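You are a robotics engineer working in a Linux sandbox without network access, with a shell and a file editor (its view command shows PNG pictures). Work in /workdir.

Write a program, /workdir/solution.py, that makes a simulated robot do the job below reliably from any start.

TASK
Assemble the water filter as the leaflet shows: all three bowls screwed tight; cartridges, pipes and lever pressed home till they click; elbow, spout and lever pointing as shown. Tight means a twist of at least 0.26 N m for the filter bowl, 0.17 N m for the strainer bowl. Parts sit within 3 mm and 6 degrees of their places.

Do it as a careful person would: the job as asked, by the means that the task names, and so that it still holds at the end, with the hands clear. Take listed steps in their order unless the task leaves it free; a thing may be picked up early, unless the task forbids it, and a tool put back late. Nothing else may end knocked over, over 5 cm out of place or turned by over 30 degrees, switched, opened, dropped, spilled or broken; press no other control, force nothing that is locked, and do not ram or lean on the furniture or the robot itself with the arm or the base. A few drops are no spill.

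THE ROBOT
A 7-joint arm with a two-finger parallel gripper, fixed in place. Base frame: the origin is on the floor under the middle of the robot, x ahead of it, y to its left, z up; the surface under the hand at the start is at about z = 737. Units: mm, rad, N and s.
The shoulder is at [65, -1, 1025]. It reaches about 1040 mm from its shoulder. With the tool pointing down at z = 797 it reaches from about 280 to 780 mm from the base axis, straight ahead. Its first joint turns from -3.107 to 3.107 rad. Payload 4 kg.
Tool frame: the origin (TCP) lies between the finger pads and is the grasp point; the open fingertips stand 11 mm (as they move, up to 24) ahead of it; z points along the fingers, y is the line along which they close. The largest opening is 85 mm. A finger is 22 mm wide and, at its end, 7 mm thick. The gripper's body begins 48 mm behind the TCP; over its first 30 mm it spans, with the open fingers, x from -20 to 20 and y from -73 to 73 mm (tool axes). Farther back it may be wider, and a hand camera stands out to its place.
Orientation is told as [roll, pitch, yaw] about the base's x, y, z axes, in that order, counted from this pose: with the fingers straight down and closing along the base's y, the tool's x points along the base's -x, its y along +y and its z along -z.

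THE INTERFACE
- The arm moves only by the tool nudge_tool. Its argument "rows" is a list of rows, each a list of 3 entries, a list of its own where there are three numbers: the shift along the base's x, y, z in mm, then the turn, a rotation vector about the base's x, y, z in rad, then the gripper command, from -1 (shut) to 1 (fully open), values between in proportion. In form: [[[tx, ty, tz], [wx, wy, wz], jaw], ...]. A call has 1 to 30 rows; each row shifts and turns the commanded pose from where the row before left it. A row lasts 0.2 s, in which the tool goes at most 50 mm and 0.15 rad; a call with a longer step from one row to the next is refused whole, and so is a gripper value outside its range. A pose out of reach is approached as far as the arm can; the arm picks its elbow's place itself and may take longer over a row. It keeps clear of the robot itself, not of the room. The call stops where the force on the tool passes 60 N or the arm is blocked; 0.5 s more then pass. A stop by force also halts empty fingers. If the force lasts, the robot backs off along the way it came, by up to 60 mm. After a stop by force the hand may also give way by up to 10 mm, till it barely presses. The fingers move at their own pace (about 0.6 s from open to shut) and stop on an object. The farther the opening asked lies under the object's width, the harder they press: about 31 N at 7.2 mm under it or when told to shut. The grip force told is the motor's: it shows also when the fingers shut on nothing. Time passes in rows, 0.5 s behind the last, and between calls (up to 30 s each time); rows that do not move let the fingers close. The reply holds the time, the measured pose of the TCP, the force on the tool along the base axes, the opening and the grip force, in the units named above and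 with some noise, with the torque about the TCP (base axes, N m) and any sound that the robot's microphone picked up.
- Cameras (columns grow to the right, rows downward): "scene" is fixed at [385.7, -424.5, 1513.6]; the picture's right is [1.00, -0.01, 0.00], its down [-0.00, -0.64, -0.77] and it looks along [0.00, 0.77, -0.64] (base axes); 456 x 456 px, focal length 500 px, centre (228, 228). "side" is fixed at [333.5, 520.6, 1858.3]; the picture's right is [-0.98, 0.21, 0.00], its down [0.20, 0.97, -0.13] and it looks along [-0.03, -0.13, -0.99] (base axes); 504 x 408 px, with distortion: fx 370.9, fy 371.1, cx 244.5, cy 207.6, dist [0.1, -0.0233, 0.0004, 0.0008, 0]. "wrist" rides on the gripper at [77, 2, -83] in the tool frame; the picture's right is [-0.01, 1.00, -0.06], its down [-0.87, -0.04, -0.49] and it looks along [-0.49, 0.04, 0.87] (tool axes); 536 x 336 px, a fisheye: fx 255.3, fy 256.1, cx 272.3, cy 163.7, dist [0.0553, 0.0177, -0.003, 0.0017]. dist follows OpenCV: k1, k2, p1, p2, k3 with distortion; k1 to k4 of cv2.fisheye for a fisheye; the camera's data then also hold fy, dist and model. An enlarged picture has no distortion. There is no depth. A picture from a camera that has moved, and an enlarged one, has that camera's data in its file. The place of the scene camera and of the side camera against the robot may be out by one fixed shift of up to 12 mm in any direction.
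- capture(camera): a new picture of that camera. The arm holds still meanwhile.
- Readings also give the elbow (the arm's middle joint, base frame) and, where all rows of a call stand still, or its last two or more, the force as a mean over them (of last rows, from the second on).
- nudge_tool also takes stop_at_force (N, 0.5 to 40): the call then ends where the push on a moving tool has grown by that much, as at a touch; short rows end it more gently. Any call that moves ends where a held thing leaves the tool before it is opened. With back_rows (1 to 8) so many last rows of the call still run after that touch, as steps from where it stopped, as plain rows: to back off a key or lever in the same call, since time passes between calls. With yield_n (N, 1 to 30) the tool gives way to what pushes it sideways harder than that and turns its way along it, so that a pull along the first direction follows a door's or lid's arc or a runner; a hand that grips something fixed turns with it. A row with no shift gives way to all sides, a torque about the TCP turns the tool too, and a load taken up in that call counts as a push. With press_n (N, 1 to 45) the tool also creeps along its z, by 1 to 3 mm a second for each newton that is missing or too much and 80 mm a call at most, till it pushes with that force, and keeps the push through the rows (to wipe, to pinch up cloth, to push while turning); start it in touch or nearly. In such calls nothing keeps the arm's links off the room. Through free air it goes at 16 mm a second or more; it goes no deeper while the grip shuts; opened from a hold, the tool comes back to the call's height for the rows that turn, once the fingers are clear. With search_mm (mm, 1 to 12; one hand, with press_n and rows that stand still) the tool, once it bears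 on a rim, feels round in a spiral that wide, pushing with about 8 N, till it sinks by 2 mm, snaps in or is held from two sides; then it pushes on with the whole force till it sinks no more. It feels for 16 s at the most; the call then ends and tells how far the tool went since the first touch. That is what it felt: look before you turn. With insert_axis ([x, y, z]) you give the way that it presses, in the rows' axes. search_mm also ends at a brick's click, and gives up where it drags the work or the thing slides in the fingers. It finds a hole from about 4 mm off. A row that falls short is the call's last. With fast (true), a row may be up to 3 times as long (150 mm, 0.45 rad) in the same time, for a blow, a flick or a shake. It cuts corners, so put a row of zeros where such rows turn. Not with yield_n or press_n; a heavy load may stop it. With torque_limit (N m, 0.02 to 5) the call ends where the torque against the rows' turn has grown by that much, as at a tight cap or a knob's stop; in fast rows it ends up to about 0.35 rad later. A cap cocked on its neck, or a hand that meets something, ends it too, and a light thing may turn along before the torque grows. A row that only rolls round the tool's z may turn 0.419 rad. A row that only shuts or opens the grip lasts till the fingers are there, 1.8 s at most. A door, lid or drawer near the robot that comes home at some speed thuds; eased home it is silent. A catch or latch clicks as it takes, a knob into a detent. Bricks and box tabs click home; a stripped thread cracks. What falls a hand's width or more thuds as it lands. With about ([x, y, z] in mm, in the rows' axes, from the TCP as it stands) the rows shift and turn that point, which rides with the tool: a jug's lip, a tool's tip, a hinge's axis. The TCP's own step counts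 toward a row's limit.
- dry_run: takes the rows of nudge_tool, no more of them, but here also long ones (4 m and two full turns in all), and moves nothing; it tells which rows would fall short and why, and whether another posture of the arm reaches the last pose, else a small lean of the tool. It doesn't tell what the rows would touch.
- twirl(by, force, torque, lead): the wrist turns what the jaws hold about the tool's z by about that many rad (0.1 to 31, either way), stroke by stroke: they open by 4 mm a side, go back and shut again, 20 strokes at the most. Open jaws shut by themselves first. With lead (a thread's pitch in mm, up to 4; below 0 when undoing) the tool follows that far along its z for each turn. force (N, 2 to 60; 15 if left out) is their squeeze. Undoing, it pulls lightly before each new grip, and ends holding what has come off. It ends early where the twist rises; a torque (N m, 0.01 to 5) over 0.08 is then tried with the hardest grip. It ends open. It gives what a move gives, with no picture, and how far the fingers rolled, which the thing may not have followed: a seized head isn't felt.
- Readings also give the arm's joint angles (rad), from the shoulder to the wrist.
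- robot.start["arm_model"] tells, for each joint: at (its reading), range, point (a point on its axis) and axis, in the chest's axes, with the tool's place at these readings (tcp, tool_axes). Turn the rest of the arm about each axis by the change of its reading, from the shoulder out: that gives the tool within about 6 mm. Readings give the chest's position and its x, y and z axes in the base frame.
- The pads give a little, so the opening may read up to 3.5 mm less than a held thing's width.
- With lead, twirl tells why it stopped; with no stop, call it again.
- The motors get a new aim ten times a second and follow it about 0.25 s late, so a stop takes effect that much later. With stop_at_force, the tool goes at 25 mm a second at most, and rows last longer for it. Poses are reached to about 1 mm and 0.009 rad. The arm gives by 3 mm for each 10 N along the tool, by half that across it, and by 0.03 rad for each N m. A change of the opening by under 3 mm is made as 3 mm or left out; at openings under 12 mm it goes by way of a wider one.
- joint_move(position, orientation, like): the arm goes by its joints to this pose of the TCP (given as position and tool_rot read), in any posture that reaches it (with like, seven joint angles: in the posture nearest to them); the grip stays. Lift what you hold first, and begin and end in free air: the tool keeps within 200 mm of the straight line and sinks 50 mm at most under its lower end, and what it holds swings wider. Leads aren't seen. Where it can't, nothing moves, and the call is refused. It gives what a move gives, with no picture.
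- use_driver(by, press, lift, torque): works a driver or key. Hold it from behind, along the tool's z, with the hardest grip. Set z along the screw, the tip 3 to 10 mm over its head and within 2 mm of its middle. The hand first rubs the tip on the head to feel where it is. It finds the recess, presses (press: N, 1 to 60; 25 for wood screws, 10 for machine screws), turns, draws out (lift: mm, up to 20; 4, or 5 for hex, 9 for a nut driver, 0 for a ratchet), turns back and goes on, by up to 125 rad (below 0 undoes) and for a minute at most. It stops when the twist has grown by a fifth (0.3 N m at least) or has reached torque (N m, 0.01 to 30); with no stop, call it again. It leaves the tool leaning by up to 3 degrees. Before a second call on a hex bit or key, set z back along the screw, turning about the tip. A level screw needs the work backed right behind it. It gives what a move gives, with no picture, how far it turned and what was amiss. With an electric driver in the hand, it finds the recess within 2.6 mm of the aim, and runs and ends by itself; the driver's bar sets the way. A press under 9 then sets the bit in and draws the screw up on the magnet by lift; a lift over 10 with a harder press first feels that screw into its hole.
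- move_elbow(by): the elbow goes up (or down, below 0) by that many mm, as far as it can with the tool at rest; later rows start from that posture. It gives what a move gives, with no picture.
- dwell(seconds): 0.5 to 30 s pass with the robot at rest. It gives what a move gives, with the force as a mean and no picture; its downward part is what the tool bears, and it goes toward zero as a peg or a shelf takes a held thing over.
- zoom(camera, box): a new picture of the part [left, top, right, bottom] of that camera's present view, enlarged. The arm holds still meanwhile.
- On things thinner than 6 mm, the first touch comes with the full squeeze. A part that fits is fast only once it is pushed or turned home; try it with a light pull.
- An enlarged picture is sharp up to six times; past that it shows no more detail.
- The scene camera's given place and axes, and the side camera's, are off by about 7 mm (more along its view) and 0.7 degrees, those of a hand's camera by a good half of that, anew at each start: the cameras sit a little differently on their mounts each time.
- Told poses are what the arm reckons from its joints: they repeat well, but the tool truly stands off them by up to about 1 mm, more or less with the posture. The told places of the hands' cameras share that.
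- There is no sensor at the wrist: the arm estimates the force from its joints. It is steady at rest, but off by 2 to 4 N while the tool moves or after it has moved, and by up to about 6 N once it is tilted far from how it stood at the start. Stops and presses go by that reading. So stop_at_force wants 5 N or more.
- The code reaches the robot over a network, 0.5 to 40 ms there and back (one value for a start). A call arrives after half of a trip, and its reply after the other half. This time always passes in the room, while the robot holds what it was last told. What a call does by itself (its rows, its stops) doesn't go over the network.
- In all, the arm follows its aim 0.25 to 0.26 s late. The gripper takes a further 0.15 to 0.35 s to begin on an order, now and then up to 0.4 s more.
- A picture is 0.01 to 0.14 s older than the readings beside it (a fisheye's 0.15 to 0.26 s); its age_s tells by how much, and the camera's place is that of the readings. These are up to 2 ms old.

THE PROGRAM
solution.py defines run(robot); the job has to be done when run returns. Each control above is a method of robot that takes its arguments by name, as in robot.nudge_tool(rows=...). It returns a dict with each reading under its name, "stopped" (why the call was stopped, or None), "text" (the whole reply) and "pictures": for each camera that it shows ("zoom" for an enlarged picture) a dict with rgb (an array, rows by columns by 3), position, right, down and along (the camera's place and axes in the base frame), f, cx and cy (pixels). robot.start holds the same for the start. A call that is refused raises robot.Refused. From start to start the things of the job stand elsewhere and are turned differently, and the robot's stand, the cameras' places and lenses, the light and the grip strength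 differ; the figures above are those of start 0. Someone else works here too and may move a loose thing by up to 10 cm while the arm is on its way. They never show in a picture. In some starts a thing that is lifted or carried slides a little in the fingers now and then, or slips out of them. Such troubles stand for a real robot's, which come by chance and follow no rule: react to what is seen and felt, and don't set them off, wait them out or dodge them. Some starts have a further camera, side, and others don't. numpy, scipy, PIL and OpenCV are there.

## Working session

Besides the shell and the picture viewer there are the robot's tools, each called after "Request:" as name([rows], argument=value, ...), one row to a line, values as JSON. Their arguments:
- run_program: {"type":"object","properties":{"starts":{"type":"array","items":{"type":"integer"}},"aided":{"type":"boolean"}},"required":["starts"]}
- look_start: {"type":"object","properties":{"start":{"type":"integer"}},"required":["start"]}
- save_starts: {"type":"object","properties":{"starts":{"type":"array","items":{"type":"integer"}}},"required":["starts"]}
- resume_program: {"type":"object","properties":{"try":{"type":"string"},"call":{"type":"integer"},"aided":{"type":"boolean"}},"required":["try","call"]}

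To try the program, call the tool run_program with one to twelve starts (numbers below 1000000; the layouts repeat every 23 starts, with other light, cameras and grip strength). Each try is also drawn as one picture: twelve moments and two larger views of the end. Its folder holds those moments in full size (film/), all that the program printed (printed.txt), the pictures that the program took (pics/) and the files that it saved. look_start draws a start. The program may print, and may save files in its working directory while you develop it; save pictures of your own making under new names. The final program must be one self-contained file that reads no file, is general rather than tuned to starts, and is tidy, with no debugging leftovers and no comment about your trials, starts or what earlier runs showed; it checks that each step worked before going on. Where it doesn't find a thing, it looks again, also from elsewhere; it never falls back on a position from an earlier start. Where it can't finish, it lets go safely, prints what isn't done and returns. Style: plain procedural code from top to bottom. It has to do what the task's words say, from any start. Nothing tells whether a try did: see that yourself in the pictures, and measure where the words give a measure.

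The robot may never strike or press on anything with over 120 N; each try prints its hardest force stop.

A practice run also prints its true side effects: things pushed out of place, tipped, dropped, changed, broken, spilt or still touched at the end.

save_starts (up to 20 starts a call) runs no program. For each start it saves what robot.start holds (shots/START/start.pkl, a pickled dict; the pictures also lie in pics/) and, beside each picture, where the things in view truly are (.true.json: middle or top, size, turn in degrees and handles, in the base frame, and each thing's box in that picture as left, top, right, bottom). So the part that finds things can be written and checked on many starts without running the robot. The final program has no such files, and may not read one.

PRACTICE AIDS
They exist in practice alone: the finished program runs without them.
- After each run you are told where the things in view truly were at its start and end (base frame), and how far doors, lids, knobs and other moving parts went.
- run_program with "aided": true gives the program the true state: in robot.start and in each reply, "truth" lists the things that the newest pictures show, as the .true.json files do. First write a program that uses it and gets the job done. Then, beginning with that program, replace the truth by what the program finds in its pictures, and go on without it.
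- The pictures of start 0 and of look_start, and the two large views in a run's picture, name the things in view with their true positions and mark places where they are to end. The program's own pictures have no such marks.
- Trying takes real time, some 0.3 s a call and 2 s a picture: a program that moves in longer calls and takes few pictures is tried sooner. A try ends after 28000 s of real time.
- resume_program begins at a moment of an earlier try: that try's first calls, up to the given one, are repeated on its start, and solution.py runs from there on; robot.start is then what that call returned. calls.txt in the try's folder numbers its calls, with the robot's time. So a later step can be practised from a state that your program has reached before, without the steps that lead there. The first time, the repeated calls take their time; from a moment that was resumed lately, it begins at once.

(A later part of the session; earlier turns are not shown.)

```bash
cd /workdir && cat src/20_arm.py src/30_camera.py
```

```text
# ---------------------------------------------------------------- the arm's model

MAST = np.array([-70.0, 165.0])  # on the robot's base, beside the shoulder


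def chain(axes, points, angles):
    """The displacement of each link for a stack of joint angles."""
    total = np.tile(np.eye(4), (len(angles), 1, 1))
    links = []
    for k in range(angles.shape[1]):
        step = np.tile(np.eye(4), (len(angles), 1, 1))
        step[:, :3, :3] = turn(angles[:, k, None] * axes[k])
        step[:, :3, 3] = points[k] - step[:, :3, :3] @ points[k]
        total = total @ step
        links.append(total)
    return links


def read_arm(start):
    """The arm's joints and tool in the base frame, with all joint angles at zero."""
    model = start["arm_model"]
    chest = pose(start["chest position"], np.array(start["chest axes"]).T)
    axes, points = unit(model["axis"]) @ chest[:3, :3].T, carry(chest, model["point"])
    links = [link[0] for link in chain(axes, points, -np.array([model["at"]]))]
    tool = links[6] @ chest @ pose(model["tcp"], np.array(model["tool_axes"]).T)
    axes = np.array([link[:3, :3] @ axis for link, axis in zip(links, axes)])
    points = np.array([carry(link, point) for link, point in zip(links, points)])
    hand_length = (tool[:3, 3] - points[5]) @ tool[:3, 2]
    return Record(axes=axes, points=points, tool=tool, range=np.array(model["range"]),
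                  hand_length=hand_length, wrist=carry(tool, -hand_length * Z))


def tool_at(arm, joints):
    return chain(arm.axes, arm.points, joints)[6] @ arm.tool


def joints_for(arm, tools, swivel=0.0):
    """Joint angles, elbow up, for a stack of tool poses, and how far each set is from its limits and the mast."""
    wrist = tools[:, :3, 3] - arm.hand_length * tools[:, :3, 2]
    out = wrist - [arm.points[0, 0], arm.points[0, 1], arm.points[1, 2]]
    upper, fore = arm.points[3, 2] - arm.points[1, 2], arm.wrist[2] - arm.points[3, 2]
    bend = np.arccos(np.clip(((out ** 2).sum(1) - upper ** 2 - fore ** 2) / (2 * upper * fore), -1, 0.99))
    joints = np.zeros((len(tools), 7))
    aside = fore * np.sin(bend) * np.sin(swivel)
    ahead = np.sqrt(np.maximum((out[:, :2] ** 2).sum(1) - aside ** 2, 1))
    joints[:, 0] = np.arctan2(out[:, 1], out[:, 0]) + np.arctan2(aside, ahead)
    joints[:, 1] = np.arctan2(ahead, out[:, 2]) - np.arctan2(fore * np.sin(bend) * np.cos(swivel),
                                                             upper + fore * np.cos(bend))
    joints[:, 2], joints[:, 3] = swivel, bend
    for _ in range(5):
        links = chain(arm.axes, arm.points, joints[:, :4])
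        reached = carry(links[3], [arm.wrist])[:, 0]
        slopes = np.stack([np.cross(links[k][:, :3, :3] @ arm.axes[k],
                                    reached - carry(links[k], [arm.points[k]])[:, 0]) for k in (0, 1, 3)], 1)
        step = np.linalg.solve(slopes @ slopes.transpose(0, 2, 1) + 10 * np.eye(3),
                               slopes @ (wrist - reached)[..., None])
        joints[:, [0, 1, 3]] += np.clip(step[..., 0], -0.4, 0.4)
    basis = frame(arm.axes[4], np.cross(arm.axes[5], arm.axes[4]))
    rest = basis.T @ links[3][:, :3, :3].transpose(0, 2, 1) @ tools[:, :3, :3] @ arm.tool[:3, :3].T @ basis
    joints[:, 4] = np.arctan2(rest[:, 1, 2], rest[:, 0, 2])
    joints[:, 5] = np.arccos(np.clip(rest[:, 2, 2], -1, 1))
    joints[:, 6] = np.arctan2(rest[:, 2, 1], -rest[:, 2, 0]) * np.sign(arm.axes[6] @ arm.axes[4])
    slack = np.minimum(joints - arm.range[:, 0], arm.range[:, 1] - joints).min(1)
    slack = np.min([slack, joints[:, 5] - 0.2, joints[:, 3] - 0.2, 2.3 - joints[:, 0],
                    (np.linalg.norm(wrist[:, :2] - MAST, axis=1) - 92) / 150], 0)
    return joints, np.where(np.linalg.norm(wrist - reached, axis=1) < 0.5, slack, -1.0)


def fingertip(opening):
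    """How far the fingertips stand ahead of the TCP at an opening."""
    return np.sqrt(57.5 ** 2 - (opening / 2 - 5.7) ** 2) - 33.0


def finger_balls(opening):
    """Balls (x, y, z, radius) that cover the two fingertips, in the tool frame."""
    tip, half = fingertip(opening), opening / 2
    profile = [(0, 0), (7, 0), (0, 9), (10, 9), (0, 18), (13, 18), (0, 28), (14, 28), (0, 38), (16, 38)]
    return np.array([[x, side * (half + out), tip - back, 0.0] for side in (-1, 1)
                     for out, back in profile for x in np.linspace(-11, 11, 3 if out + back else 5)])


def hand_balls(job, opening):
    """Balls that cover the hand behind its fingertips, with its camera and the wrist."""
    tip, half = fingertip(opening), opening / 2
    outer = np.linspace((half + 25.5, tip - 51), (55.5 + opening / 12, -63.5 - opening * 0.28), 6)
    inner = [*np.linspace((half + 7.5, tip - 44.5), (13, -77), 5), (5, -66), (30, -80), (46, -84)]
    balls = [[x, side * y, z, 7] for side in (-1, 1) for links, wide in ((outer, 7), (inner, 13))
             for y, z in links for x in (-wide, 0, wide)]
    balls += [[0, 0, z, 42] for z in range(-110, -290, -25)] + [[0, 0, -310, 65]]
    balls += [[-46, y, z, 16] for y in (-9, 9) for z in (-82, -98, -114)]
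    balls += [[64, y, -155, 26] for y in (-30, 0, 30)]
    balls += [[*carry(job.mount, -12 * Z), 25], [55, 0, -112, 20]]
    return np.array(balls, float)


# ---------------------------------------------------------------- moving the arm

def gaps_of(job, balls, tools, ignore=()):
    """For each tool pose, the least gap between the balls and the room; wide gaps aren't told apart."""
    middle = balls[:, :3].mean(0)
    reach = (np.linalg.norm(balls[:, :3] - middle, axis=1) + balls[:, 3]).max()
    points, middles = carry(tools, balls[:, :3]), carry(tools, [middle])[:, 0]
    gaps = np.full(len(tools), 2 * ROOM)
    for name, solids in job.solids.items():
        for solid in [] if name in ignore else solids:
            near = distance_to(solid, middles) - reach < gaps
            if near.any():
                gaps[near] = np.minimum(gaps[near], (distance_to(solid, points[near]) - balls[:, 3]).min(1))
    return gaps


def forearm_gaps(job, joints):
    link = chain(job.arm.axes, job.arm.points, joints[:, :4])[3]
    balls = np.column_stack([np.linspace(job.arm.points[3], job.arm.wrist, 6), np.full(6, 60.0)])
    return gaps_of(job, balls, link)


def travel_gaps(job, joints):
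    balls = np.vstack([finger_balls(job.opening), hand_balls(job, job.opening), job.load])
    return np.minimum(gaps_of(job, balls, tool_at(job.arm, joints)), forearm_gaps(job, joints))


def note(job, reply, aim=None, braced=False):
    """Keeps the readings of a reply, and the commanded pose, from which the next rows count.

    That pose is drawn toward the measured one, so that small misses are made up for; but not while the hand is
    `braced` against something, where that would build up a force.
    """
    job.reply = reply
    job.tool = pose(reply["position"], Rotation.from_euler("xyz", reply["tool_rot"]).as_matrix() @ FINGERS_DOWN)
    job.opening = float(np.clip(reply["width"], 0, FULL_OPENING))
    job.force = np.array(reply.get("mean force", reply["wrist_force"]))
    job.joints = np.array(reply["joint angles"])
    job.clicks += sum(line.startswith("heard") and "snap" in line for line in reply["text"].splitlines())
    job.aim = job.tool
    if aim is not None and not reply["stopped"]:
        shift, vector = difference(job.tool, aim)
        if braced:
            job.aim = aim
        elif np.linalg.norm(shift) < 2:
            job.aim = pose(job.tool[:3, 3] + 0.7 * shift, turn(0.7 * vector) @ job.tool[:3, :3])
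    return reply


def follow(job, way, braced=False, **options):
    """Leads the tool through a list of poses. False if it was stopped."""
    for first in range(0, len(way), 28):
        rows, last = [], job.aim
        for aim in way[first:first + 28]:
            for step in straight_way(last, aim, 49.0, 0.148):
                shift, vector = difference(last, step)
                rows.append([shift.round(3).tolist(), vector.round(5).tolist(), job.jaw])
                last = step
        if note(job, job.robot.nudge_tool(rows=rows[:30], **options), last, braced)["stopped"]:
            return False
    return True


def glide(job, target, step=25.0, **options):
    return follow(job, straight_way(job.tool, target, step), **options)


def joint_way(start, end):
    return np.linspace(start, end, int(np.abs((end - start) / [0.02, 0.02, 0.05, 0.025, 0.04, 0.04, 0.08]).max()) + 2)


def stations(job, joints, scattered):
    """Joint angles above some given ones and nearer to the robot, by which a way may lead."""
    tool = tool_at(job.arm, joints[None])[0]
    inward = -unit((tool[:3, 3] - job.arm.points[0]) * [1, 1, 0])
    poses = [shifted(tool, Z * up + inward * back) for up, back in ((50, 0), (120, 0), (60, 90), (160, 110))]
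    for up in np.linspace(10, 220, scattered):
        shift, vector = job.chance.normal(size=(2, 3)) * (up + 30)
        poses.append(shifted(turned_about(tool, tool[:3, 3], vector / 900), Z * up + shift / 7 + inward * up / 5))
    for reach, height in ((450, 260), (400, 420)):
        place = job.arm.points[0] * [1, 1, 0] - inward * reach + Z * (job.level + height)
        poses.append(pose(place, frame(-Z, tool[:3, 0])))
    nodes = joints_for(job.arm, np.array(poses))[0]
    nodes[:-2] = joints + wrap(nodes[:-2] - joints)
    nodes = np.vstack([nodes, joints - np.outer([0.15, 0.35], np.eye(7)[1])])
    nodes[:, [3, 5]] = np.maximum(nodes[:, [3, 5]], 0.28)
    return np.clip(nodes, job.arm.range[:, 0] + 0.07, job.arm.range[:, 1] - 0.07)


def plan_way(job, target):
    """The joint angles at the corners of a clear way to a tool pose, or None. A narrow way is the second choice."""
    (end,), (slack,) = joints_for(job.arm, target[None])
    if slack < 0 or travel_gaps(job, end[None])[0] < -2:
        return None
    for scattered, least in ((0, ROOM / 2), (40, 4.0)):
        nodes = np.vstack([job.joints, end, stations(job, job.joints, scattered), stations(job, end, scattered)])
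        room = np.minimum(travel_gaps(job, nodes) - 2, ROOM)
        kept = (room >= least) | (np.arange(len(nodes)) < 2)
        way = shortest_way(job, nodes[kept], room[kept], least / 25)
        if way is not None:
            return way
    return None


def exposure(job, joints):
    """What it costs that a way carries the load high up, over the leaflet, or along the worktop's front edge."""
    if not job.held:
        return 0.0
    load = carry(tool_at(job.arm, joints), [job.load[:, :3].mean(0)])[:, 0]
    _, back, height = carry(inverse(job.worktop), load).T
    brink = np.clip(1 - (back - job.extent[0][1]) / (70 + height / 2), 0, 2)
    leaflet = np.min([distance_to(solid, load - np.outer(height, Z)) for solid in job.screens], 0) < 30
    return (0.12 * brink + 0.06 * leaflet + height / 12000).sum()


def shortest_way(job, nodes, room, widening):
    """The nodes of the shortest way from the first to the second, with at least each node's room round it."""
    cost = np.abs((nodes[:, None] - nodes) * [1, 1, 0.4, 0.8, 0.5, 0.5, 0.3]).max(-1) + 0.05 + (ROOM - room) / ROOM
    clear = set()
    for _ in range(400):
        before = dijkstra(cost, indices=0, return_predecessors=True)[1]
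        if before[1] < 0:
            break
        legs, node = [], 1
        while node:
            legs.insert(0, (before[node], node))
            node = before[node]
        if clear.issuperset(legs):
            return nodes[[b for _, b in legs]]
        a, b = next(leg for leg in legs if leg not in clear)
        way = joint_way(nodes[a], nodes[b])
        grown = widening * np.arange(len(way))
        if (travel_gaps(job, way) < np.minimum(np.minimum(room[a] + grown, room[b] + grown[::-1]), ROOM)).any():
            cost[a, b] = cost[b, a] = np.inf
        else:
            clear.add((a, b))
            cost[a, b] += exposure(job, way)
    return None


def by_joints(job, joints):
    """Has the robot find its own way to some joint angles. False if it refuses."""
    tool = tool_at(job.arm, joints[None])[0]
    angles = Rotation.from_matrix(tool[:3, :3] @ FINGERS_DOWN).as_euler("xyz")
    try:
        reply = job.robot.joint_move(position=tool[:3, 3].tolist(), orientation=angles.tolist(), like=joints.tolist())
    except job.robot.Refused:
        return False
    note(job, reply, tool)
    return True


def swing_to(job, joints):
    """Goes to some joint angles. False if it doesn't get there.

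    The robot's own way may swing a load into things, so a load is led straight by rows, as is a move that it refuses.
    Rows let the elbow drift, which is set right piece by piece.
    """
    way = joint_way(job.joints, joints)[:0:-2][::-1]
    for piece in np.array_split(way, len(way) // 9 + 1):
        if not job.held and by_joints(job, joints):
            break
        if follow(job, tool_at(job.arm, piece)) and np.abs(job.joints - piece[-1]).max() > 0.15:
            by_joints(job, piece[-1])
        if job.reply["stopped"]:
            break
    shift, vector = difference(job.tool, tool_at(job.arm, joints[None])[0])
    return not job.reply["stopped"] and np.linalg.norm(shift) < 12 and np.linalg.norm(vector) < 0.06


def travel(job, target):
    """Takes the hand and its load to a pose through free air. False if it doesn't get there."""
    way = plan_way(job, target)
    if way is None and travel_gaps(job, job.joints[None])[0] < ROOM:
        glide(job, shifted(job.aim, Z * 45), stop_at_force=9)
        way = plan_way(job, target)
    return way is not None and all(swing_to(job, joints) for joints in way)


def rest(job, seconds=0.5):
    note(job, job.robot.dwell(seconds=seconds), job.aim)


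# ---------------------------------------------------------------- the cameras

def camera_pose(picture):
    return pose(picture["position"], frame(picture["along"], picture["right"]))


def fisheye_pixel(lens, ray):
    angle = np.arctan2(np.hypot(ray[0], ray[1]), ray[2])
    bent = angle * np.polyval([*lens["dist"][::-1], 1.0], angle ** 2)
    return np.array([lens["cx"], lens["cy"]]) + bent * unit(ray[:2]) * [lens["f"], lens["fy"]]


def enlarge(job, camera, middle, half):
    """A view of the square round a pixel of a camera."""
    size = np.array(job.lenses[camera]["rgb"].shape[1::-1])
    half = np.clip(half, size.max() / 13, size.min() / 2.4)
    middle = np.clip(middle, half, size - half)
    square = [int(v) for v in np.round([*(middle - half), *(middle + half)])]
    picture = job.robot.zoom(camera=camera, box=square)["pictures"]["zoom"]
    told = camera_pose(picture)
    elbow, wrist = job.reply["elbow"], carry(job.tool, -job.arm.hand_length * Z)
    arm = [cylinder(job.arm.points[1], elbow, 50), cylinder(elbow, wrist, 48)] if camera == "scene" else []
    return Record(rgb=np.asarray(picture["rgb"], np.uint8), told=told, pose=told @ job.corrections[camera],
                  f=picture["f"], centre=np.array([picture["cx"], picture["cy"]]) - 0.5, tool=job.tool,
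                  opening=job.opening, arm=arm, play=1.2 * job.scene_aligned if camera == "scene" else 0.25)


def snap(job, point, radius):
    """The hand camera's view of a ball round a point, from where the hand is."""
    lens, ray = job.lenses["wrist"], carry(inverse(job.tool @ job.mount), point)
    return enlarge(job, "wrist", fisheye_pixel(lens, ray), lens["f"] * np.arctan2(radius, np.linalg.norm(ray)))


def snap_from_afar(job, point, radius):
    """The scene camera's view of a ball round a point."""
    lens = job.lenses["scene"]
    ray = carry(inverse(camera_pose(lens) @ job.corrections["scene"]), point)
    return enlarge(job, "scene", [lens["cx"], lens["cy"]] + lens["f"] * ray[:2] / ray[2], lens["f"] * radius / ray[2])


def second_view(job, point, radius):
    """A list with the scene camera's view of a point, or an empty one if that camera couldn't be aligned."""
    return [snap_from_afar(job, point, radius)] if job.scene_aligned else []


def project(view, points):
    local = (np.asarray(points) - view.pose[:3, 3]) @ view.pose[:3, :3]
    return view.centre + view.f * local[..., :2] / np.maximum(local[..., 2:], 1.0)


def rays(view, pixels):
    flat = (np.asarray(pixels, float) - view.centre) / view.f
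    return unit(np.concatenate([flat, np.ones_like(flat[..., :1])], -1) @ view.pose[:3, :3].T)


def on_level(view, pixels, level):
    ray = rays(view, pixels)
    return view.pose[:3, 3] + ray * (level - view.pose[2, 3]) / np.minimum(ray[..., 2:], -0.05)


def look_at(job, point, radius, distance, toward=Z, spin=None, screens=()):
    """Takes the camera to see a point, from as near to the direction `toward` as it can, and past any load."""
    sight = frame([-0.24, 0.55 if job.held else 0, 0.97], X)
    leans = [(0.0, 0.0)] + [(lean, k * np.pi / 4) for lean in (0.2, 0.4, 0.65) for k in range(8)]
    poses, costs = [], []
    for lean, side in leans:
        back = frame(toward, X) @ turn(heading(side) * lean) @ Z
        hidden = blocked(screens, point + back * distance, point + ring_points(radius / 2, 0, 12)).mean()
        for extra in (0, 50, 120):
            for roll in np.arange(12) * np.pi / 6 if spin is None else spin + np.array([0, -0.3, 0.3]):
                axes = frame(-back, heading(roll)) @ sight.T
                poses.append(pose(point + back * (distance + extra) - axes @ job.mount[:3, 3], axes))
                costs.append(lean * 4 + extra / 60 + hidden * 6)
    poses = np.array(poses)
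    joints, slack = joints_for(job.arm, poses)
    costs = costs + np.abs(joints - job.joints).max(1) * 0.4 + np.maximum(0.6 - slack, 0) * 3
    usable = np.flatnonzero(slack > 0.1)
    usable = usable[travel_gaps(job, joints[usable]) > 25] if len(usable) else usable
    for k in usable[np.argsort(costs[usable])][:4]:
        if travel(job, poses[k]):
            rest(job)
            return snap(job, point, radius)
    return None


def begin(robot):
    """Everything that the program knows, as it stands at the start."""
    job = Record(robot=robot, arm=read_arm(robot.start), lenses=robot.start["pictures"], scene_aligned=False,
                 corrections={"wrist": np.eye(4), "scene": np.eye(4)}, jaw=1.0, clicks=0, held=None,
                 load=np.zeros((0, 4)), solids={}, level=737.0, scale=1.0, parts={}, chance=np.random.default_rng(0))
    note(job, robot.start)
    job.mount = inverse(job.tool) @ camera_pose(job.lenses["wrist"])
    rest(job)
    return job
```

```bash
cd /workdir && cat src/70_find.py
```

```text
# ---------------------------------------------------------------- finding parts

COLOURS = ("red", "blue", "wood", "dark", "pale", "grey")
WAYS = 8  # edges are sorted into so many directions
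ON_TABLE = (10, 10, 0.6, 0.008, 0.008, 0.3)  # how freely a part at rest may shift and turn in a fit


def outline(kind, where, eye):
    """The points of a part's edges that are seen from the eye, and their tangents, in the part's frame."""
    eye = carry(inverse(where), eye)
    middle, axis, radius = kind.flanks[:, :3], kind.flanks[:, 3:6], kind.flanks[:, 6:]
    aside = np.cross(axis, eye - middle)
    sine = np.minimum(radius / (np.linalg.norm(aside, axis=1, keepdims=True) + 1e-6), 1)
    near, aside = np.cross(unit(aside), axis) * sine, unit(aside) * np.sqrt(1 - sine ** 2)
    broadside = np.linalg.norm(np.cross(axis, unit(eye - middle)), axis=1) * np.sqrt(1 - sine[:, 0] ** 2)
    kept = np.arange(len(middle)) * 0.618 % 1 < 1.3 * broadside - 0.1
    sides = [np.hstack([middle + radius * (near + side * aside), axis])[kept] for side in (-1, 1)]
    edges = np.vstack([kind.edges, *sides])
    edges = edges[~blocked(kind.solids, eye, edges[:, :3], -0.45)]
    return edges[:, :3], edges[:, 3:]


def drawn(view, where, points, tangents):
    """The pixels of edge points, and the edges' normals in the picture."""
    pixels = project(view, carry(where, points))
    return pixels, unit((project(view, carry(where, points + tangents)) - pixels)[:, ::-1] * [1, -1])


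def shows(view, points, others, margin=4):
    """Which points are in the picture and hidden neither by the robot nor by other things."""
    hidden = hidden_by_hand(view, points) | blocked(others, view.pose[:3, 3], points, -1.0)
    return in_picture(view, project(view, points), margin) & ~hidden


def seen_edges(view, kind, where, reach, others):
    """Points of a part's outline, where they are seen, the normals in mm a pixel, and how clear the edges are."""
    points, tangents = outline(kind, where, view.pose[:3, 3])
    world = carry(where, points)
    pixels, normals = drawn(view, where, points, tangents)
    size = pixel_size(view, world)
    offset, strength = nearest_edges(view, pixels, normals, np.clip(reach / size.mean(), 1.5, 40))
    clear, shown = strength ** 2 / (strength ** 2 + 0.018 ** 2), shows(view, world, others, 6)
    return [column[shown] for column in (points, pixels + normals * offset[:, None], normals * size[:, None], clear)]


def fit_pose(views, kind, guess, freedom, others=(), about=None, reaches=(3.0, 2.0, 1.2, 0.8)):
    """Fits a part's outline to the views. Gives its pose and the share of the outline that is seen there.

    `freedom` tells how far the part may well be shifted along and turned about the axes of the frame `about`.
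    Each view may also be off a little as a whole, by its `play`.
    """
    about = pose(carry(guess, kind.middle)) if about is None else about
    within = inverse(about) @ guess

    def placed(x):
        return about @ pose(x[:3] * freedom[:3], turn(x[3:6] * freedom[3:])) @ within

    def as_seen(x):
        where, offsets = placed(x), x[6:].reshape(-1, 2)
        return [(view, shifted(where, view.pose[:3, :2] @ off * view.play)) for view, off in zip(views, offsets)]

    def misses(x):
        return np.concatenate([((project(view, carry(where, points)) - pixels) * normals).sum(1)
                               for (view, where), (points, pixels, normals, _) in zip(as_seen(x), seen)])

    x = np.zeros(6 + 2 * len(views))
    for reach in reaches:
        seen = [seen_edges(view, kind, where, reach, others) for view, where in as_seen(x)]
        clear = np.concatenate([edges[3] for edges in seen])
        if len(clear) < 12:
            return guess, 0.0
        grain = np.concatenate([np.linalg.norm(edges[2], axis=1) for edges in seen]) + 0.3
        slopes = (np.array([misses(x + step) for step in np.eye(len(x)) * 1e-3]) - misses(x)).T * 1e3
        for _ in range(3):
            left = misses(x)
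            weight = clear * (0.6 / grain / (1 + (left / (0.4 * reach)) ** 2)) ** 2
            x = x - np.linalg.solve(slopes.T * weight @ slopes + np.eye(len(x)), slopes.T @ (weight * left) + x)
    return placed(x), float((clear * np.exp(-0.5 * (misses(x) / grain) ** 2)).sum() / (len(clear) + 5))


def coarse_pixels(view, cell):
    return np.stack(np.meshgrid(np.arange(0, view.rgb.shape[1], cell), np.arange(0, view.rgb.shape[0], cell)), -1)


def edge_maps(view, cell):
    """Coarse maps of the picture's edges, one for each of the WAYS, with `cell` pixels to a cell."""
    image = tints(view)
    down, right = (slope / (image[..., :1] + 25) for slope in np.gradient(image, axis=(0, 1)))
    rises = [np.linalg.norm(right * np.cos(a) + down * np.sin(a), axis=2) for a in np.arange(WAYS) * np.pi / WAYS]
    rises = np.maximum(np.array(rises) - 1.5 * np.roll(rises, WAYS // 2, 0), 0) ** 2
    spread = np.ones((int(cell) * 2 + 1,) * 2)
    edges = [cv2.dilate((rise / (rise + 0.016 ** 2)).astype(np.float32), spread) for rise in rises]
    return np.array([sample(cv2.blur(edge - 0.5 * across, spread.shape), coarse_pixels(view, cell))
                     for edge, across in zip(edges, np.roll(edges, WAYS // 2, 0))])


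def ways_of(normals):
    return np.round(np.arctan2(normals[:, 1], normals[:, 0]) * WAYS / np.pi).astype(int) % WAYS


def fit_among(views, kind, poses, shifts, freedom, others=(), about=None):
    """As fit_pose, but starting from the first pose and from the likeliest of all the poses at all the shifts."""
    merit, count = np.zeros((len(poses), len(shifts))), np.full((len(poses), 1), 10)
    for view in views:
        cell = max(1.3 / pixel_size(view, carry(poses[0], kind.middle)), 1.0)
        maps = np.pad(edge_maps(view, cell), ((0, 0), (1, 1), (1, 1)), constant_values=0.15)
        for k, where in enumerate(poses):
            points, tangents = (column[::2] for column in outline(kind, where, view.pose[:3, 3]))
            world, normals = carry(where, points), drawn(view, where, points, tangents)[1]
            shown = shows(view, world, others)
            cells = np.round(project(view, world[shown] + shifts[:, None]) / cell) + 1
            cells = np.clip(cells, 0, np.array(maps.shape[:0:-1]) - 1).astype(int)
            merit[k] += maps[ways_of(normals[shown]), cells[..., 1], cells[..., 0]].sum(1)
            count[k] += shown.sum()
    guesses = [poses[0]]
    for k in np.argsort(-(merit / count).ravel())[:40]:
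        guess = shifted(poses[k // len(shifts)], shifts[k % len(shifts)])
        if len(guesses) < 7 and min(apart(kind, guess, other) for other in guesses) > 2.8:
            guesses.append(guess)
    fits = [fit_pose(views, kind, guess, freedom, others, about) for guess in guesses]
    return fits[int(np.argmax([share + 0.015 * (k == 0) for k, (_, share) in enumerate(fits)]))]


def apart(kind, one, other):
    """How far a part moves, at the most, from one pose to another."""
    points = np.array([kind.middle + Z * kind.size, kind.middle - Z * kind.size]) if kind.round else kind.balls[:, :3]
    return np.linalg.norm(carry(one, points) - carry(other, points), axis=1).max()


def cue_maps(job, view, others, cell):
    """The edge maps, and then maps of how well the picture shows each of the COLOURS."""
    image, grid = tints(view), coarse_pixels(view, cell)
    ground, coarse = on_level(view, grid, job.level + 5), sample(image, grid)
    hidden = hidden_by_hand(view, ground) | blocked(others, view.pose[:3, 3], ground, 2.0)
    hues = coarse[..., 1:] / (coarse[..., :1] + 12)
    bare = ~hidden & over_worktop(job, ground, 0)
    bare = bare if bare.sum() > 100 else np.ones_like(bare)
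    bare &= coarse[..., 0] >= np.median(coarse[bare, 0])
    light = coarse[..., 0] / np.median(coarse[bare, 0])
    red, yellow = np.moveaxis(hues - np.median(hues[bare], 0), -1, 0)
    plain = np.minimum(3 - np.abs(red) / 0.1, 4 - np.abs(yellow + 0.08) / 0.1)
    colours = np.clip([red / 0.2 - 1, -yellow / 0.25 - 1, np.minimum(light / 0.15 - 1.5, 1 + (red + yellow) / 0.2),
                       np.minimum(2.5 - light / 0.25, plain + 1), np.minimum(light / 0.15 - 1.8, plain), plain], 0, 1)
    maps = np.vstack([edge_maps(view, cell), colours]).astype(np.float32)
    maps[:, hidden] = 0.15
    return maps


def over_worktop(job, points, margin):
    flat = carry(inverse(job.worktop), points)[..., :2]
    return ((flat > job.extent[0] - margin) & (flat < job.extent[1] + margin)).all(-1)


def merits_round(view, maps, cell, kind, where, reach):
    """How well a part's outline and colour suit the padded maps when slid by up to `reach` cells."""
    pixels, normals = drawn(view, where, *outline(kind, where, view.pose[:3, 3]))
    windows = np.lib.stride_tricks.sliding_window_view(maps, (2 * reach + 1,) * 2, (1, 2))

    def mean_at(layers, pixels):
        cells = np.clip(np.round(pixels / cell).astype(int) + reach + 1, 0, np.array(windows.shape[2:0:-1]) - 1)
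        return windows[layers, cells[:, 1], cells[:, 0]].mean(0)

    every = len(pixels) // 70 + 1
    colour = mean_at(WAYS + COLOURS.index(kind.colour), project(view, carry(where, kind.spots)))
    return mean_at(ways_of(normals[::every]), pixels[::every]) * (0.15 + 0.85 * colour)


def padded(maps, reach):
    return np.pad(maps, ((0, 0),) + ((2 * reach + 1,) * 2,) * 2, constant_values=0.15)


def match_near(view, maps, cell, kind, where, reach):
    """Slides a part's outline over the maps. Gives the best merit and the pose there."""
    merit, middle = merits_round(view, maps, cell, kind, where, reach), carry(where, kind.middle)
    best = np.array(np.unravel_index(merit.argmax(), merit.shape))[::-1] - reach
    return merit.max(), shifted(where, on_level(view, project(view, middle) + best * cell, middle[2]) - middle)


def fit_any_way(job, views, part):
    """As fit_pose, for a part that lies near its last place but may be turned any way, as on top of something."""
    kind, others = part.kind, screens_for(job, part.name)
    tilted = [turn(job.chance.normal(0, 0.18, 3)) @ turn(Z * yaw) @ lie[:3, :3]
              for lie in kind.rests for yaw in np.arange(0, 2 * np.pi, 0.025)]
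    poses = [pose(part.last, axes) @ pose(-kind.middle) for axes in (*tilted, *Rotation.random(900, 0).as_matrix())]
    rounds = ((kind.size / 13, 11, 30, 0.2), (kind.size / 20, 5, 12, 0.08), (max(kind.size / 45, 1.3), 4, 6, 0.0))
    for grain, reach, kept, spread in rounds:
        shifts = lattice(*[(-reach, reach + 1)] * 3) * grain
        merit = np.zeros((len(poses), len(shifts)), np.float32)
        for view in views:
            cell = grain / pixel_size(view, part.last)
            maps = padded(cue_maps(job, view, (), cell), 2 * reach)
            cells = np.round((project(view, part.last + shifts) - project(view, part.last)) / cell).astype(int)
            column, row = np.clip(cells + 2 * reach, 0, 4 * reach).T
            merit += [merits_round(view, maps, cell, kind, where, 2 * reach)[row, column] for where in poses]
        poses = np.array([shifted(where, shifts[k]) for where, k in zip(poses, merit.argmax(1))])
        sunk = np.maximum(-gaps_of(job, kind.balls, poses, (part.name,)) / grain - 1, 0)
        best = poses[np.argsort(0.05 * sunk - merit.max(1))[:kept]]
        poses = [turned_about(where, carry(where, kind.middle), vector)
                 for where in best for vector in job.chance.normal(0, spread, (16, 3))]
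    fits = [fit_pose(views, kind, where, (3, 3, 3, 0.1, 0.1, 0.1), others) for where in best]
    return max(fits, key=lambda fit: fit[1])


def search(job, view, kind, rests, others):
    """The poses at which a part of this kind may be in the view, each with its merit, the best first."""
    middle = on_level(view, np.array(view.rgb.shape[1::-1]) / 2, job.level)
    grain = max(kind.size / 30, 1.5)
    cell, reach = grain / pixel_size(view, middle), int(42 / grain)
    maps = cue_maps(job, view, others, cell)
    promise = maps[:WAYS].max(0) * ndimage.maximum_filter(maps[WAYS + COLOURS.index(kind.colour)], 5) > 0.4
    wider, matches = padded(maps, reach), []
    for row, column in lattice((reach, maps.shape[1], 2 * reach), (reach, maps.shape[2], 2 * reach)).astype(int):
        if promise[row - reach:row + reach, column - reach:column + reach].sum() < 8:
            continue
        for lie in rests:
            place = on_level(view, np.array([column, row]) * cell, job.level + carry(lie, kind.middle)[2])
            if over_worktop(job, place, [170, 60]):
                count = 1 if kind.round and abs(lie[2, 2]) > 0.9 else int(2 * kind.size / grain)
                for yaw in np.arange(count) * 2 * np.pi / count:
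                    where = pose([*place[:2], job.level], turn(Z * yaw)) @ lie
                    matches.append(match_near(view, wider, cell, kind, where, reach))
    matches = [match for match in matches if over_worktop(job, carry(match[1], kind.middle), [120, 8])]
    found = []
    for merit, where in sorted(matches, key=lambda match: -match[0])[:60]:
        if len(found) < 6 and merit > 0.2 and all(apart(kind, where, other) > 14 for _, _, other in found):
            fitted, share = fit_pose([view], kind, where, ON_TABLE, others, reaches=(1.5 * grain, grain, 1.0))
            found.append((np.sqrt(merit * share), fitted, where))
    return [entry[:2] for entry in sorted(found, key=lambda entry: -entry[0])]
```

```bash
cd /workdir && cat src/90_steps.py
```

```text
# ---------------------------------------------------------------- the leaflet's steps

def step(kind, place, how, mouth, rest_at, home=DECK, over=None, yaws=(), top=None, pitch=None, twist=None):
    """A part's seat. Its foot meets the seat at the height `mouth`, may be let go at `rest_at` and ends at `home`;
    before that it has to pass `over` what stands there. `top` is where the part may be pushed from above."""
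    return Record(kind=kind, place=place[:2], how=how, mouth=mouth, rest_at=rest_at, home=home, over=over or mouth,
                  yaws=yaws, top=top, pitch=pitch, twist=twist)


STEPS = [
    step("seal ring", NECKS[0], "lay", 48.8, 39, top=(0, 0, 4)),
    step("seal ring", NECKS[1], "lay", 48.8, 39, top=(0, 0, 4)),
    step("white cartridge", NECKS[0], "click", 48.8, 44, top=(0, 0, 95)),
    step("black cartridge", NECKS[1], "click", 48.8, 44, top=(0, 0, 95)),
    step("filter bowl", NECKS[0], "screw", 48.8, 43.5, 37.8, over=128, pitch=3.0, twist=0.26),
    step("filter bowl", NECKS[1], "screw", 48.8, 43.5, 37.8, over=128, pitch=3.0, twist=0.26),
    step("strainer gauze", STRAINER_NECK, "stand", 44.7, 33.5),
    step("strainer bowl", STRAINER_NECK, "screw", 44.7, 38.5, 32.7, over=77, pitch=2.5, twist=0.17),
    step("link pipe", COLLETS[1:3].mean(0), "click", 53, 37, yaws=(0, np.pi), top=(0, 0, 62)),
    step("inlet elbow", COLLETS[0], "click", 53, 37, yaws=(np.pi,), top=(0, 0, 56)),
    step("tap lever", VALVE, "click", 50.5, 43, 39, yaws=(-np.pi / 2,), top=(0, 0, 21)),
    step("curved spout", COLLETS[3], "click", 53, 37, yaws=(0,), top=(30, 0, 156)),
]
DOWN = [0, 0, -1]


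def seat_pose(job, seat, height, yaw=0.0):
    return job.manifold @ pose(np.array([*seat.place, height]) * job.scale, turn(Z * yaw))


def bumps(job, part, poses):
    """For each pose of a part on the manifold: infinite where it would touch another part, else zero."""
    return np.where(gaps_of(job, part.kind.balls, np.array(poses), ("manifold", part.name)) < 2, np.inf, 0.0)


def seat_goals(job, part, seat):
    """The poses in which a part may be put on its seat, and what each costs: one that points can be turned later."""
    if len(seat.yaws) != 1:
        return [seat_pose(job, seat, seat.rest_at, yaw) for yaw in seat.yaws or np.arange(24) * np.pi / 12], 0.0
    off = np.arange(-11, 13) * np.pi / 12
    goals = [seat_pose(job, seat, seat.rest_at, yaw) for yaw in seat.yaws[0] + off]
    return goals, np.where(off == 0, 0.0, 0.6 + 0.15 * np.abs(off) + bumps(job, part, goals))


def foot_height(job, where):
    return (where[2, 3] - job.level) / job.scale


def yaw_of(job, where):
    return bearing((inverse(job.manifold) @ where)[:3, 0])


def yaw_missing(job, seat, where):
    """The turn that would make a part point as the leaflet shows."""
    return min((wrap(yaw - yaw_of(job, where)) for yaw in seat.yaws), key=abs, default=0.0)


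def press(job, depth):
    """Pushes down on what should go that deep, harder and harder up to 50 N. True if it clicks.

    The arm gives upward and outward under the push, so its aim goes on well past the part's home and leans inward.
    It ends early where the pads slide down the part, which might turn it.
    """
    set_jaws(job, 0.0)
    start, before, inward, unloaded = job.aim, job.clicks, -unit(job.tool[:3, 3] * [1, 1, 0]), job.force[2]
    ends = max(depth, 0) + np.array([15, 25, 35, 45])
    for first, last in zip([0, *ends], ends):
        way = [shifted(start, inward * 0.22 * max(far - depth + 2, 0) - Z * far)
               for far in np.arange(first, last, 1.25)]
        if not follow(job, way, braced=True, stop_at_force=float(np.clip(50 + unloaded - job.force[2], 5, 40))):
            break
        if job.clicks > before or start[2, 3] - job.tool[2, 3] > depth + 3.5:
            break
    glide(job, shifted(job.tool, 0.5 * Z))
    return job.clicks > before


def line_up(job, seat):
    """Holds the part over its seat, with both freshly measured. Gives the yaw to lower it at, or None."""
    for attempt in range(2):
        goal = hover(job, *seat_goals(job, job.held, seat), (seat.over - seat.rest_at) * job.scale + 24)
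        if goal is None:
            return None
        yaw, middle = yaw_of(job, goal), on_manifold(job, [seat.place[0] * 0.7, 0, 45])
        if track_manifold(job, [snap(job, goal[:3, 3], 120)] + second_view(job, middle, 130)):
            return yaw
        if attempt == 0 and not refind_manifold(job):
            return None
    return yaw


def ease_over(job, seat, yaw):
    """Works a ring, which the grip makes oval, over the neck's rim: first the side by one finger, then the other."""
    way = [shifted(seat_pose(job, seat, seat.mouth + height, yaw), job.tool[:3, 1] * aside) @ inverse(job.within)
           for aside, height in ((1.5, 1), (1.5, -2), (-1.5, -2), (-1.5, -4.5), (0, -4.5))]
    follow(job, np.repeat(way, 3, 0))


def put_on_seat(job, seat):
    """Sets the held part on its seat. False if it won't go.

    Where it bears on the rim, the hand feels for the way in; the later attempts also begin a little to each side.
    Feeling may snap a part home, so it is the last resort for one that has yet to be turned.
    """
    entered = seat.mouth - 0.4 * (seat.mouth - seat.rest_at)
    for attempt in range(5):
        yaw = line_up(job, seat)
        if yaw is None:
            return False
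        aside = heading(2.1 * attempt) * (1.1 if attempt > 1 else 0.0)
        high, near, close, goal = (shifted(seat_pose(job, seat, height, yaw), aside)
                                   for height in (seat.over + 8, seat.mouth + 10, seat.mouth + 3, seat.rest_at))
        free = lead_to(job, high, stop_at_force=9)
        if free and seat.over > seat.mouth:
            free = lead_to(job, near, stop_at_force=9) and see_in_hand(job)
        if free and lead_to(job, close, stop_at_force=9):
            if seat.how == "lay":
                ease_over(job, seat, yaw)
            smooth = lead_to(job, goal, 1.0, stop_at_force=7)
            feel_from = 0 if seat.how == "screw" else 1 if abs(yaw_missing(job, seat, goal)) < 0.08 else 3
            if foot_height(job, held_pose(job)) > entered and seat.how != "lay" and attempt >= feel_from:
                stand_still(job, 2, press_n=8, insert_axis=DOWN, search_mm=3)
            if foot_height(job, held_pose(job)) < entered and seat.yaws and not smooth:
                glide(job, shifted(job.tool, Z * min(goal[2, 3] - held_pose(job)[2, 3], 0)), 1.0, stop_at_force=14)
                see_in_hand(job)
            if foot_height(job, held_pose(job)) < entered and np.linalg.norm((held_pose(job) - goal)[:2, 3]) < 6:
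                return True
        glide(job, shifted(job.tool, Z * (seat.over + 15 - foot_height(job, held_pose(job))) * job.scale), 10)
    return False


def pick_up(job, part, goals, extra):
    """Finds a loose part and lifts it, in a grip that suits one of some poses. Gives the move begun, or None."""
    if not locate(job, part):
        part.tries += 1
        return None
    moves = plan_moves(job, part, goals, extra)
    if not moves and goals and part.tries:
        make_room(job, part)
    moves = [move for move in moves[:8] if move.cost < moves[0].cost + 2]
    move = moves[2 * (part.tries + part.misses) % len(moves)] if moves else None
    if move is None or not grasp(job, part, move.start, move.grip):
        part.tries += 1
        part.blanks.append(part.last)
        return None
    low = job.tool
    lifted = glide(job, shifted(job.aim, way_out(low) * 60), 10, stop_at_force=12)
    if (not lifted or "ring" in part.name) and not see_in_hand(job):
        give_up_for_lost(job)
    elif not lifted:
        glide(job, low, stop_at_force=9)
        let_go(job)
    part.tries, part.blanks = (0, []) if job.held else (part.tries + 1, part.blanks)
    return move if job.held else None


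def make_room(job, part):
    """Lays aside the loose part that is nearest to one that can't be gripped, or else pushes that one into the open."""
    others = [other for other in job.parts.values() if other.pose is not None and other is not part
              and not (other.seated or other.racked or other.name == "pipe rack")]
    for other in sorted(others, key=lambda other: np.linalg.norm(other.last - part.last)):
        move = np.linalg.norm(other.last - part.last) < 170 and pick_up(job, other, [], 0.0)
        if move:
            lay_down(job, move.goal)
            return
    shove = not part.racked and plan_shove(job, part)
    if shove:
        start, touch, end = shove.poses
        set_jaws(job, 0.0)
        if travel(job, shifted(start, 60 * way_out(start))):
            if all(glide(job, tool, 10, stop_at_force=9) for tool in (start, touch, end)):
                glide(job, shifted(end, (start - touch)[:3, 3]), stop_at_force=9)
            set_pose(job, part, shifted(part.pose, (end - touch)[:3, 3]))
            rise(job)


def bring(job, part, seat):
    """Takes a loose part to its seat, or a stage nearer to it. A push fit that is held true is pressed home at once."""
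    move = pick_up(job, part, *seat_goals(job, part, seat))
    clicks = job.clicks
    if move and move.final and put_on_seat(job, seat):
        where = held_pose(job)
        if seat.how == "click" and held_true(move.grip) and job.yaw_seen and abs(yaw_missing(job, seat, where)) < 0.04:
            press(job, (foot_height(job, where) - seat.home) * job.scale)
            part.tries += 1
        let_go(job)
        part.seated, part.fast = True, seat.how == "click" and job.clicks > clicks
    elif job.held:
        part.misses += move.final
        lay_down(job, None if move.final else move.goal)


def held_true(grip):
    """Whether a grip takes a part by its flanks, over its foot, so that it neither swivels nor tips under a push."""
    return abs(grip.hold[1, 1]) > 0.8 and abs(grip.point[0]) < 12


def examine(job, part, seat):
    """Measures how a part sits on its seat. False if it isn't seen there."""
    for _ in range(2):
        views = close_views(job, part) + second_view(job, part.last, part.kind.size + 40)
        if track_manifold(job, [snap(job, part.pose[:3, 3], 150)]) or not refind_manifold(job):
            break
    height = np.clip(foot_height(job, part.pose), seat.home, seat.mouth)
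    where = seat_pose(job, seat, height, yaw_of(job, part.pose))
    poses = [where @ pose(axes=turn(Z * 0.08 * k)) for k in sorted(range(-5, 6), key=abs)] if seat.yaws else [where]
    if seat.how in ("lay", "stand"):
        poses += [spun @ pose(axes=turn(Y * lean)) for spun in spins(where, 16) for lean in (0.17, 0.34)]
    shifts = (lattice((0, 1), (0, 1), (seat.home, seat.mouth + 3, 1.5)) - Z * height) * job.scale
    others = screens_for(job, part.name)
    where, share = fit_among(views, part.kind, poses, shifts, (1, 1, 3, 0.03, 0.03, 0.1), others, pose(where[:3, 3]))
    if seat.how == "lay":
        flat = fit_pose(views, part.kind, seat_pose(job, seat, seat.home), (1, 1, 0.5, 0.005, 0.005, 0.001), others)
        where, share = flat if flat[1] > max(share - 0.1, SURE) else (where, share)
    seen = share > (SURE if seat.how == "lay" else 0.5)
    if seen:
        set_pose(job, part, where)
    return seen


def sits_right(job, part, seat):
    """Whether a part is seen in its place. Height counts for less where it shows badly or a click vouches for it."""
    off = (part.pose - seat_pose(job, seat, seat.home))[:3, 3] * [1, 1, 0.5 if seat.how in ("lay", "click") else 1]
    return np.linalg.norm(off) < 2.6 and angle_between(part.pose[:3, 2], Z) < 0.08


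def plan_turn(job, part, seat):
    """A grip of a part on its seat, and the poses by which it turns toward where it should point; or None."""
    grips, plans = grips_of(job, part), []
    start, missing = yaw_of(job, part.pose), yaw_missing(job, seat, part.pose)
    for angle in (missing, missing - np.sign(missing) * 2 * np.pi):
        turns = np.linspace(0, angle, int(abs(angle) / 0.12) + 2)
        way = [part.pose] + [seat_pose(job, seat, seat.rest_at, start + yaw) for yaw in turns]
        if bumps(job, part, way[2:]).any():
            continue
        costs = np.maximum.accumulate(grip_costs(job, part, grips, way))[2:] + abs(angle) / 6
        short = np.abs(angle - turns[1:]) + (turns[1:] != angle)
        costs += 2 * np.add.outer(short, [not held_true(grip) for grip in grips])
        end, grip = np.unravel_index(costs.argmin(), costs.shape)
        plans.append(Record(cost=costs.min(), grip=grips[grip], way=np.array(way[1:end + 3])))
    return min((plan for plan in plans if np.isfinite(plan.cost)), key=lambda plan: plan.cost, default=None)


def point_and_press(job, part, seat):
    """Turns a part that stands loose on its seat, and presses it home once it points right. True if it clicks."""
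    plan, clicked = plan_turn(job, part, seat), False
    if plan is None or not grasp(job, part, part.pose, plan.grip):
        return False
    follow(job, plan.way @ inverse(job.within), torque_limit=0.6)
    for _ in range(3):
        if job.reply["stopped"] or not see_in_hand(job):
            break
        missing = yaw_missing(job, seat, held_pose(job))
        if not 0.025 < abs(missing) < 0.2:
            if abs(missing) < 0.2 and job.yaw_seen and held_true(plan.grip):
                clicked = press(job, (foot_height(job, held_pose(job)) - seat.home) * job.scale)
            break
        glide(job, turned_about(job.aim, plan.way[-1, :3, 3], Z * missing), torque_limit=0.6)
    let_go(job)
    part.seated = True
    return clicked


def push_from_above(job, part, seat):
    """Pushes a part home with the fingertips: shut for a push fit, astride the neck for a ring. True if it clicks."""
    top, opening = carry(part.pose, np.multiply(seat.top, job.scale)), 0.0
    if seat.how == "lay":
        top, opening = seat_pose(job, seat, seat.mouth + 8)[:3, 3], 44.4 * job.scale + 3
    tools = np.array(spins(pose(top + Z * (fingertip(opening) + 3), FINGERS_DOWN), 24))
    costs = pose_costs(job, part, tools, opening) + 20 * np.abs(tools[:, :3, 0] @ part.pose[:3, 2])
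    tool, clicked = tools[costs.argmin()], False
    set_jaws(job, opening)
    if np.isinf(costs.min()) or not travel(job, shifted(tool, 30 * Z)):
        return False
    if glide(job, tool, 10, stop_at_force=9):
        if seat.how == "lay":
            glide(job, shifted(tool, Z * ((seat.home - seat.mouth - 3) * job.scale - 3)), 1.0, stop_at_force=14)
            set_jaws(job, opening + 16)
        else:
            clicked = press(job, (foot_height(job, part.pose) - seat.home) * job.scale + 3)
    rise(job)
    return clicked


def clear_sweep(job, part, place, width):
    """With the fingers down round a part: the pose where the longest clear roll begins, and how long that is."""
    tools = np.array(spins(pose(place, FINGERS_DOWN), 120))
    clear = np.isfinite(pose_costs(job, part, tools, width, -3.5)) & (np.abs(joints_for(job.arm, tools)[0][:, 6]) < 2.7)
    runs = [np.argmin(np.roll(clear, -k)) for k in range(len(tools))]
    return tools[np.argmax(runs)], (max(runs) - 1) * 2 * np.pi / len(tools)


def screw_tight(job, part, seat):
    """Screws a bowl down stroke by stroke: briskly while it runs free, then slowly till it resists.

    In the slow part the hand also bears down, so that the manifold doesn't turn along. As the reading wavers, the bowl
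    has to stand well over the twist asked three or four times in a row. Where the pads or the manifold slip at less,
    the twist is told by how far the reading falls as the fingers open.
    """
    width, lead = 2 * part.kind.radius - 1, seat.pitch / (2 * np.pi)
    top = seat_pose(job, seat, foot_height(job, part.pose))[:3, 3] + Z * part.kind.height
    start, sweep = clear_sweep(job, part, top + Z * (fingertip(width) - 20), width)
    free = (foot_height(job, part.pose) - seat.home - 1.5) * job.scale / lead
    set_jaws(job, width + 10)
    if sweep < 0.5 or not travel(job, shifted(start, 45 * Z)):
        return False

    def roll(first, last, pace, limit, bear=0.0):
        """Rolls down the thread or back; gives how far into the stroke the hand then is."""
        angles = np.linspace(first, last, int(abs(last - first) / pace) + 2)[1:]
        for some in np.array_split(angles, len(angles) // 28 + 1):
            way = [start @ pose(Z * (max(a, first) * lead + bear), turn(Z * a)) for a in some]
            if not follow(job, way, braced=True, torque_limit=limit):
                break
        return some.mean() + wrap(bearing((inverse(start) @ job.tool)[:3, 0]) - some.mean())

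    tight, balks, ready = False, 0, glide(job, start, 12, stop_at_force=9)
    while ready and not tight:
        set_jaws(job, width - 3)
        angle = roll(0.0, min(free, sweep), 0.145, seat.twist + 0.3) if free > 0.1 else 0.0
        if angle < sweep - 0.1:
            set_jaws(job, 0.0)
            angle = roll(angle, sweep - 0.05, 0.04, seat.twist + 0.1, 5)
        balked, proof = angle < 0.25, 0
        while "torque" in str(job.reply["stopped"]) and not tight:
            last = min(angle + (0.1 if proof or balked else 0.2), sweep + 0.03)
            before, angle = angle, roll(angle, last, 0.008, seat.twist + 0.25, 6)
            proof += 1.5 if angle - before < 0.05 else 1
            tight = proof >= 4 and "torque" in str(job.reply["stopped"])
        twist = job.reply["moment"][2]
        set_jaws(job, width + 10)
        twist -= job.reply["moment"][2]
        balks = balks + 1 if balked or twist > seat.twist + 0.05 else 0
        tight = tight or balks == 3 or twist > seat.twist + 0.22
        free -= max(angle, 0.5)
        if not tight:
            ready = free > -20 and roll(angle, 0.0, 0.145, 1.0) < 0.1
            start = start @ pose(Z * angle * lead)
    rise(job)
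    return tight


def fasten(job, part, seat):
    """Does what a part that is on its seat still needs. True if it clicked or came tight."""
    if seat.how == "screw":
        return screw_tight(job, part, seat)
    part.tries += 1
    if seat.yaws and (part.tries % 2 or abs(yaw_missing(job, seat, part.pose)) > 0.06):
        return point_and_press(job, part, seat)
    if seat.how == "click" or seat.how == "lay" and part.tries < 3:
        return push_from_above(job, part, seat)
    part.seated, part.tries = False, 0
    return False


def check_seat(job, part, seat):
    """Looks whether a part that was left on its seat, or lost over it, is there."""
    if part.pose is None:
        set_pose(job, part, seat_pose(job, seat, seat.rest_at, *seat.yaws[:1]))
    part.seated = True
    if not (examine(job, part, seat) or examine(job, part, seat)):
        part.seated, part.strayed = False, True
        set_pose(job, part, None)


def do_step(job, seat):
    """Carries out one step of the leaflet, with fresh tries till it is seen to have worked. False if it never is."""
    parts = [part for part in job.parts.values() if seat.kind in part.name and not part.seated]
    for _ in range(14):
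        part = min(parts, key=lambda part: (not part.seated, part.tries, not part.strayed))
        if part.pose is None and part.tries > 1:
            break
        if part.seated:
            part.fast = fasten(job, part, seat) or part.fast
        else:
            bring(job, part, seat)
        lost = part.pose is None and part.last is not None
        if part.seated or lost and np.linalg.norm((part.last - seat_pose(job, seat, 0)[:3, 3])[:2]) < 25:
            check_seat(job, part, seat)
        if part.seated and sits_right(job, part, seat) and (part.fast or seat.how in ("lay", "stand")):
            return True
    return False


def stand_clear(job):
    """Puts down what is held and takes the open hand up and away from the work."""
    if job.held:
        lay_down(job)
    glide(job, shifted(job.aim, Z * max(job.level + 260 - job.tool[2, 3], 1)), stop_at_force=12)
    set_jaws(job, FULL_OPENING)


def run(robot):
    job, left = begin(robot), list(STEPS)
    try:
        views = learn_room(job)
        if not views:
            job = begin(robot)
            views = learn_room(job)
        if views:
            take_stock(job, views)
            while left and do_step(job, left[0]):
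                left.pop(0)
    except robot.Refused as refusal:
        print("The robot refused a call:", refusal)
    stand_clear(job)
    faults = [seat.kind + " (clicked home askew)" for seat in STEPS[:len(STEPS) - len(left)]
              if seat.yaws and abs(yaw_missing(job, seat, job.parts[seat.kind].pose)) > 0.1]
    faults += [seat.kind for seat in left]
    print("Not done: " + ", ".join(faults) if faults else "The water filter is assembled.")
```

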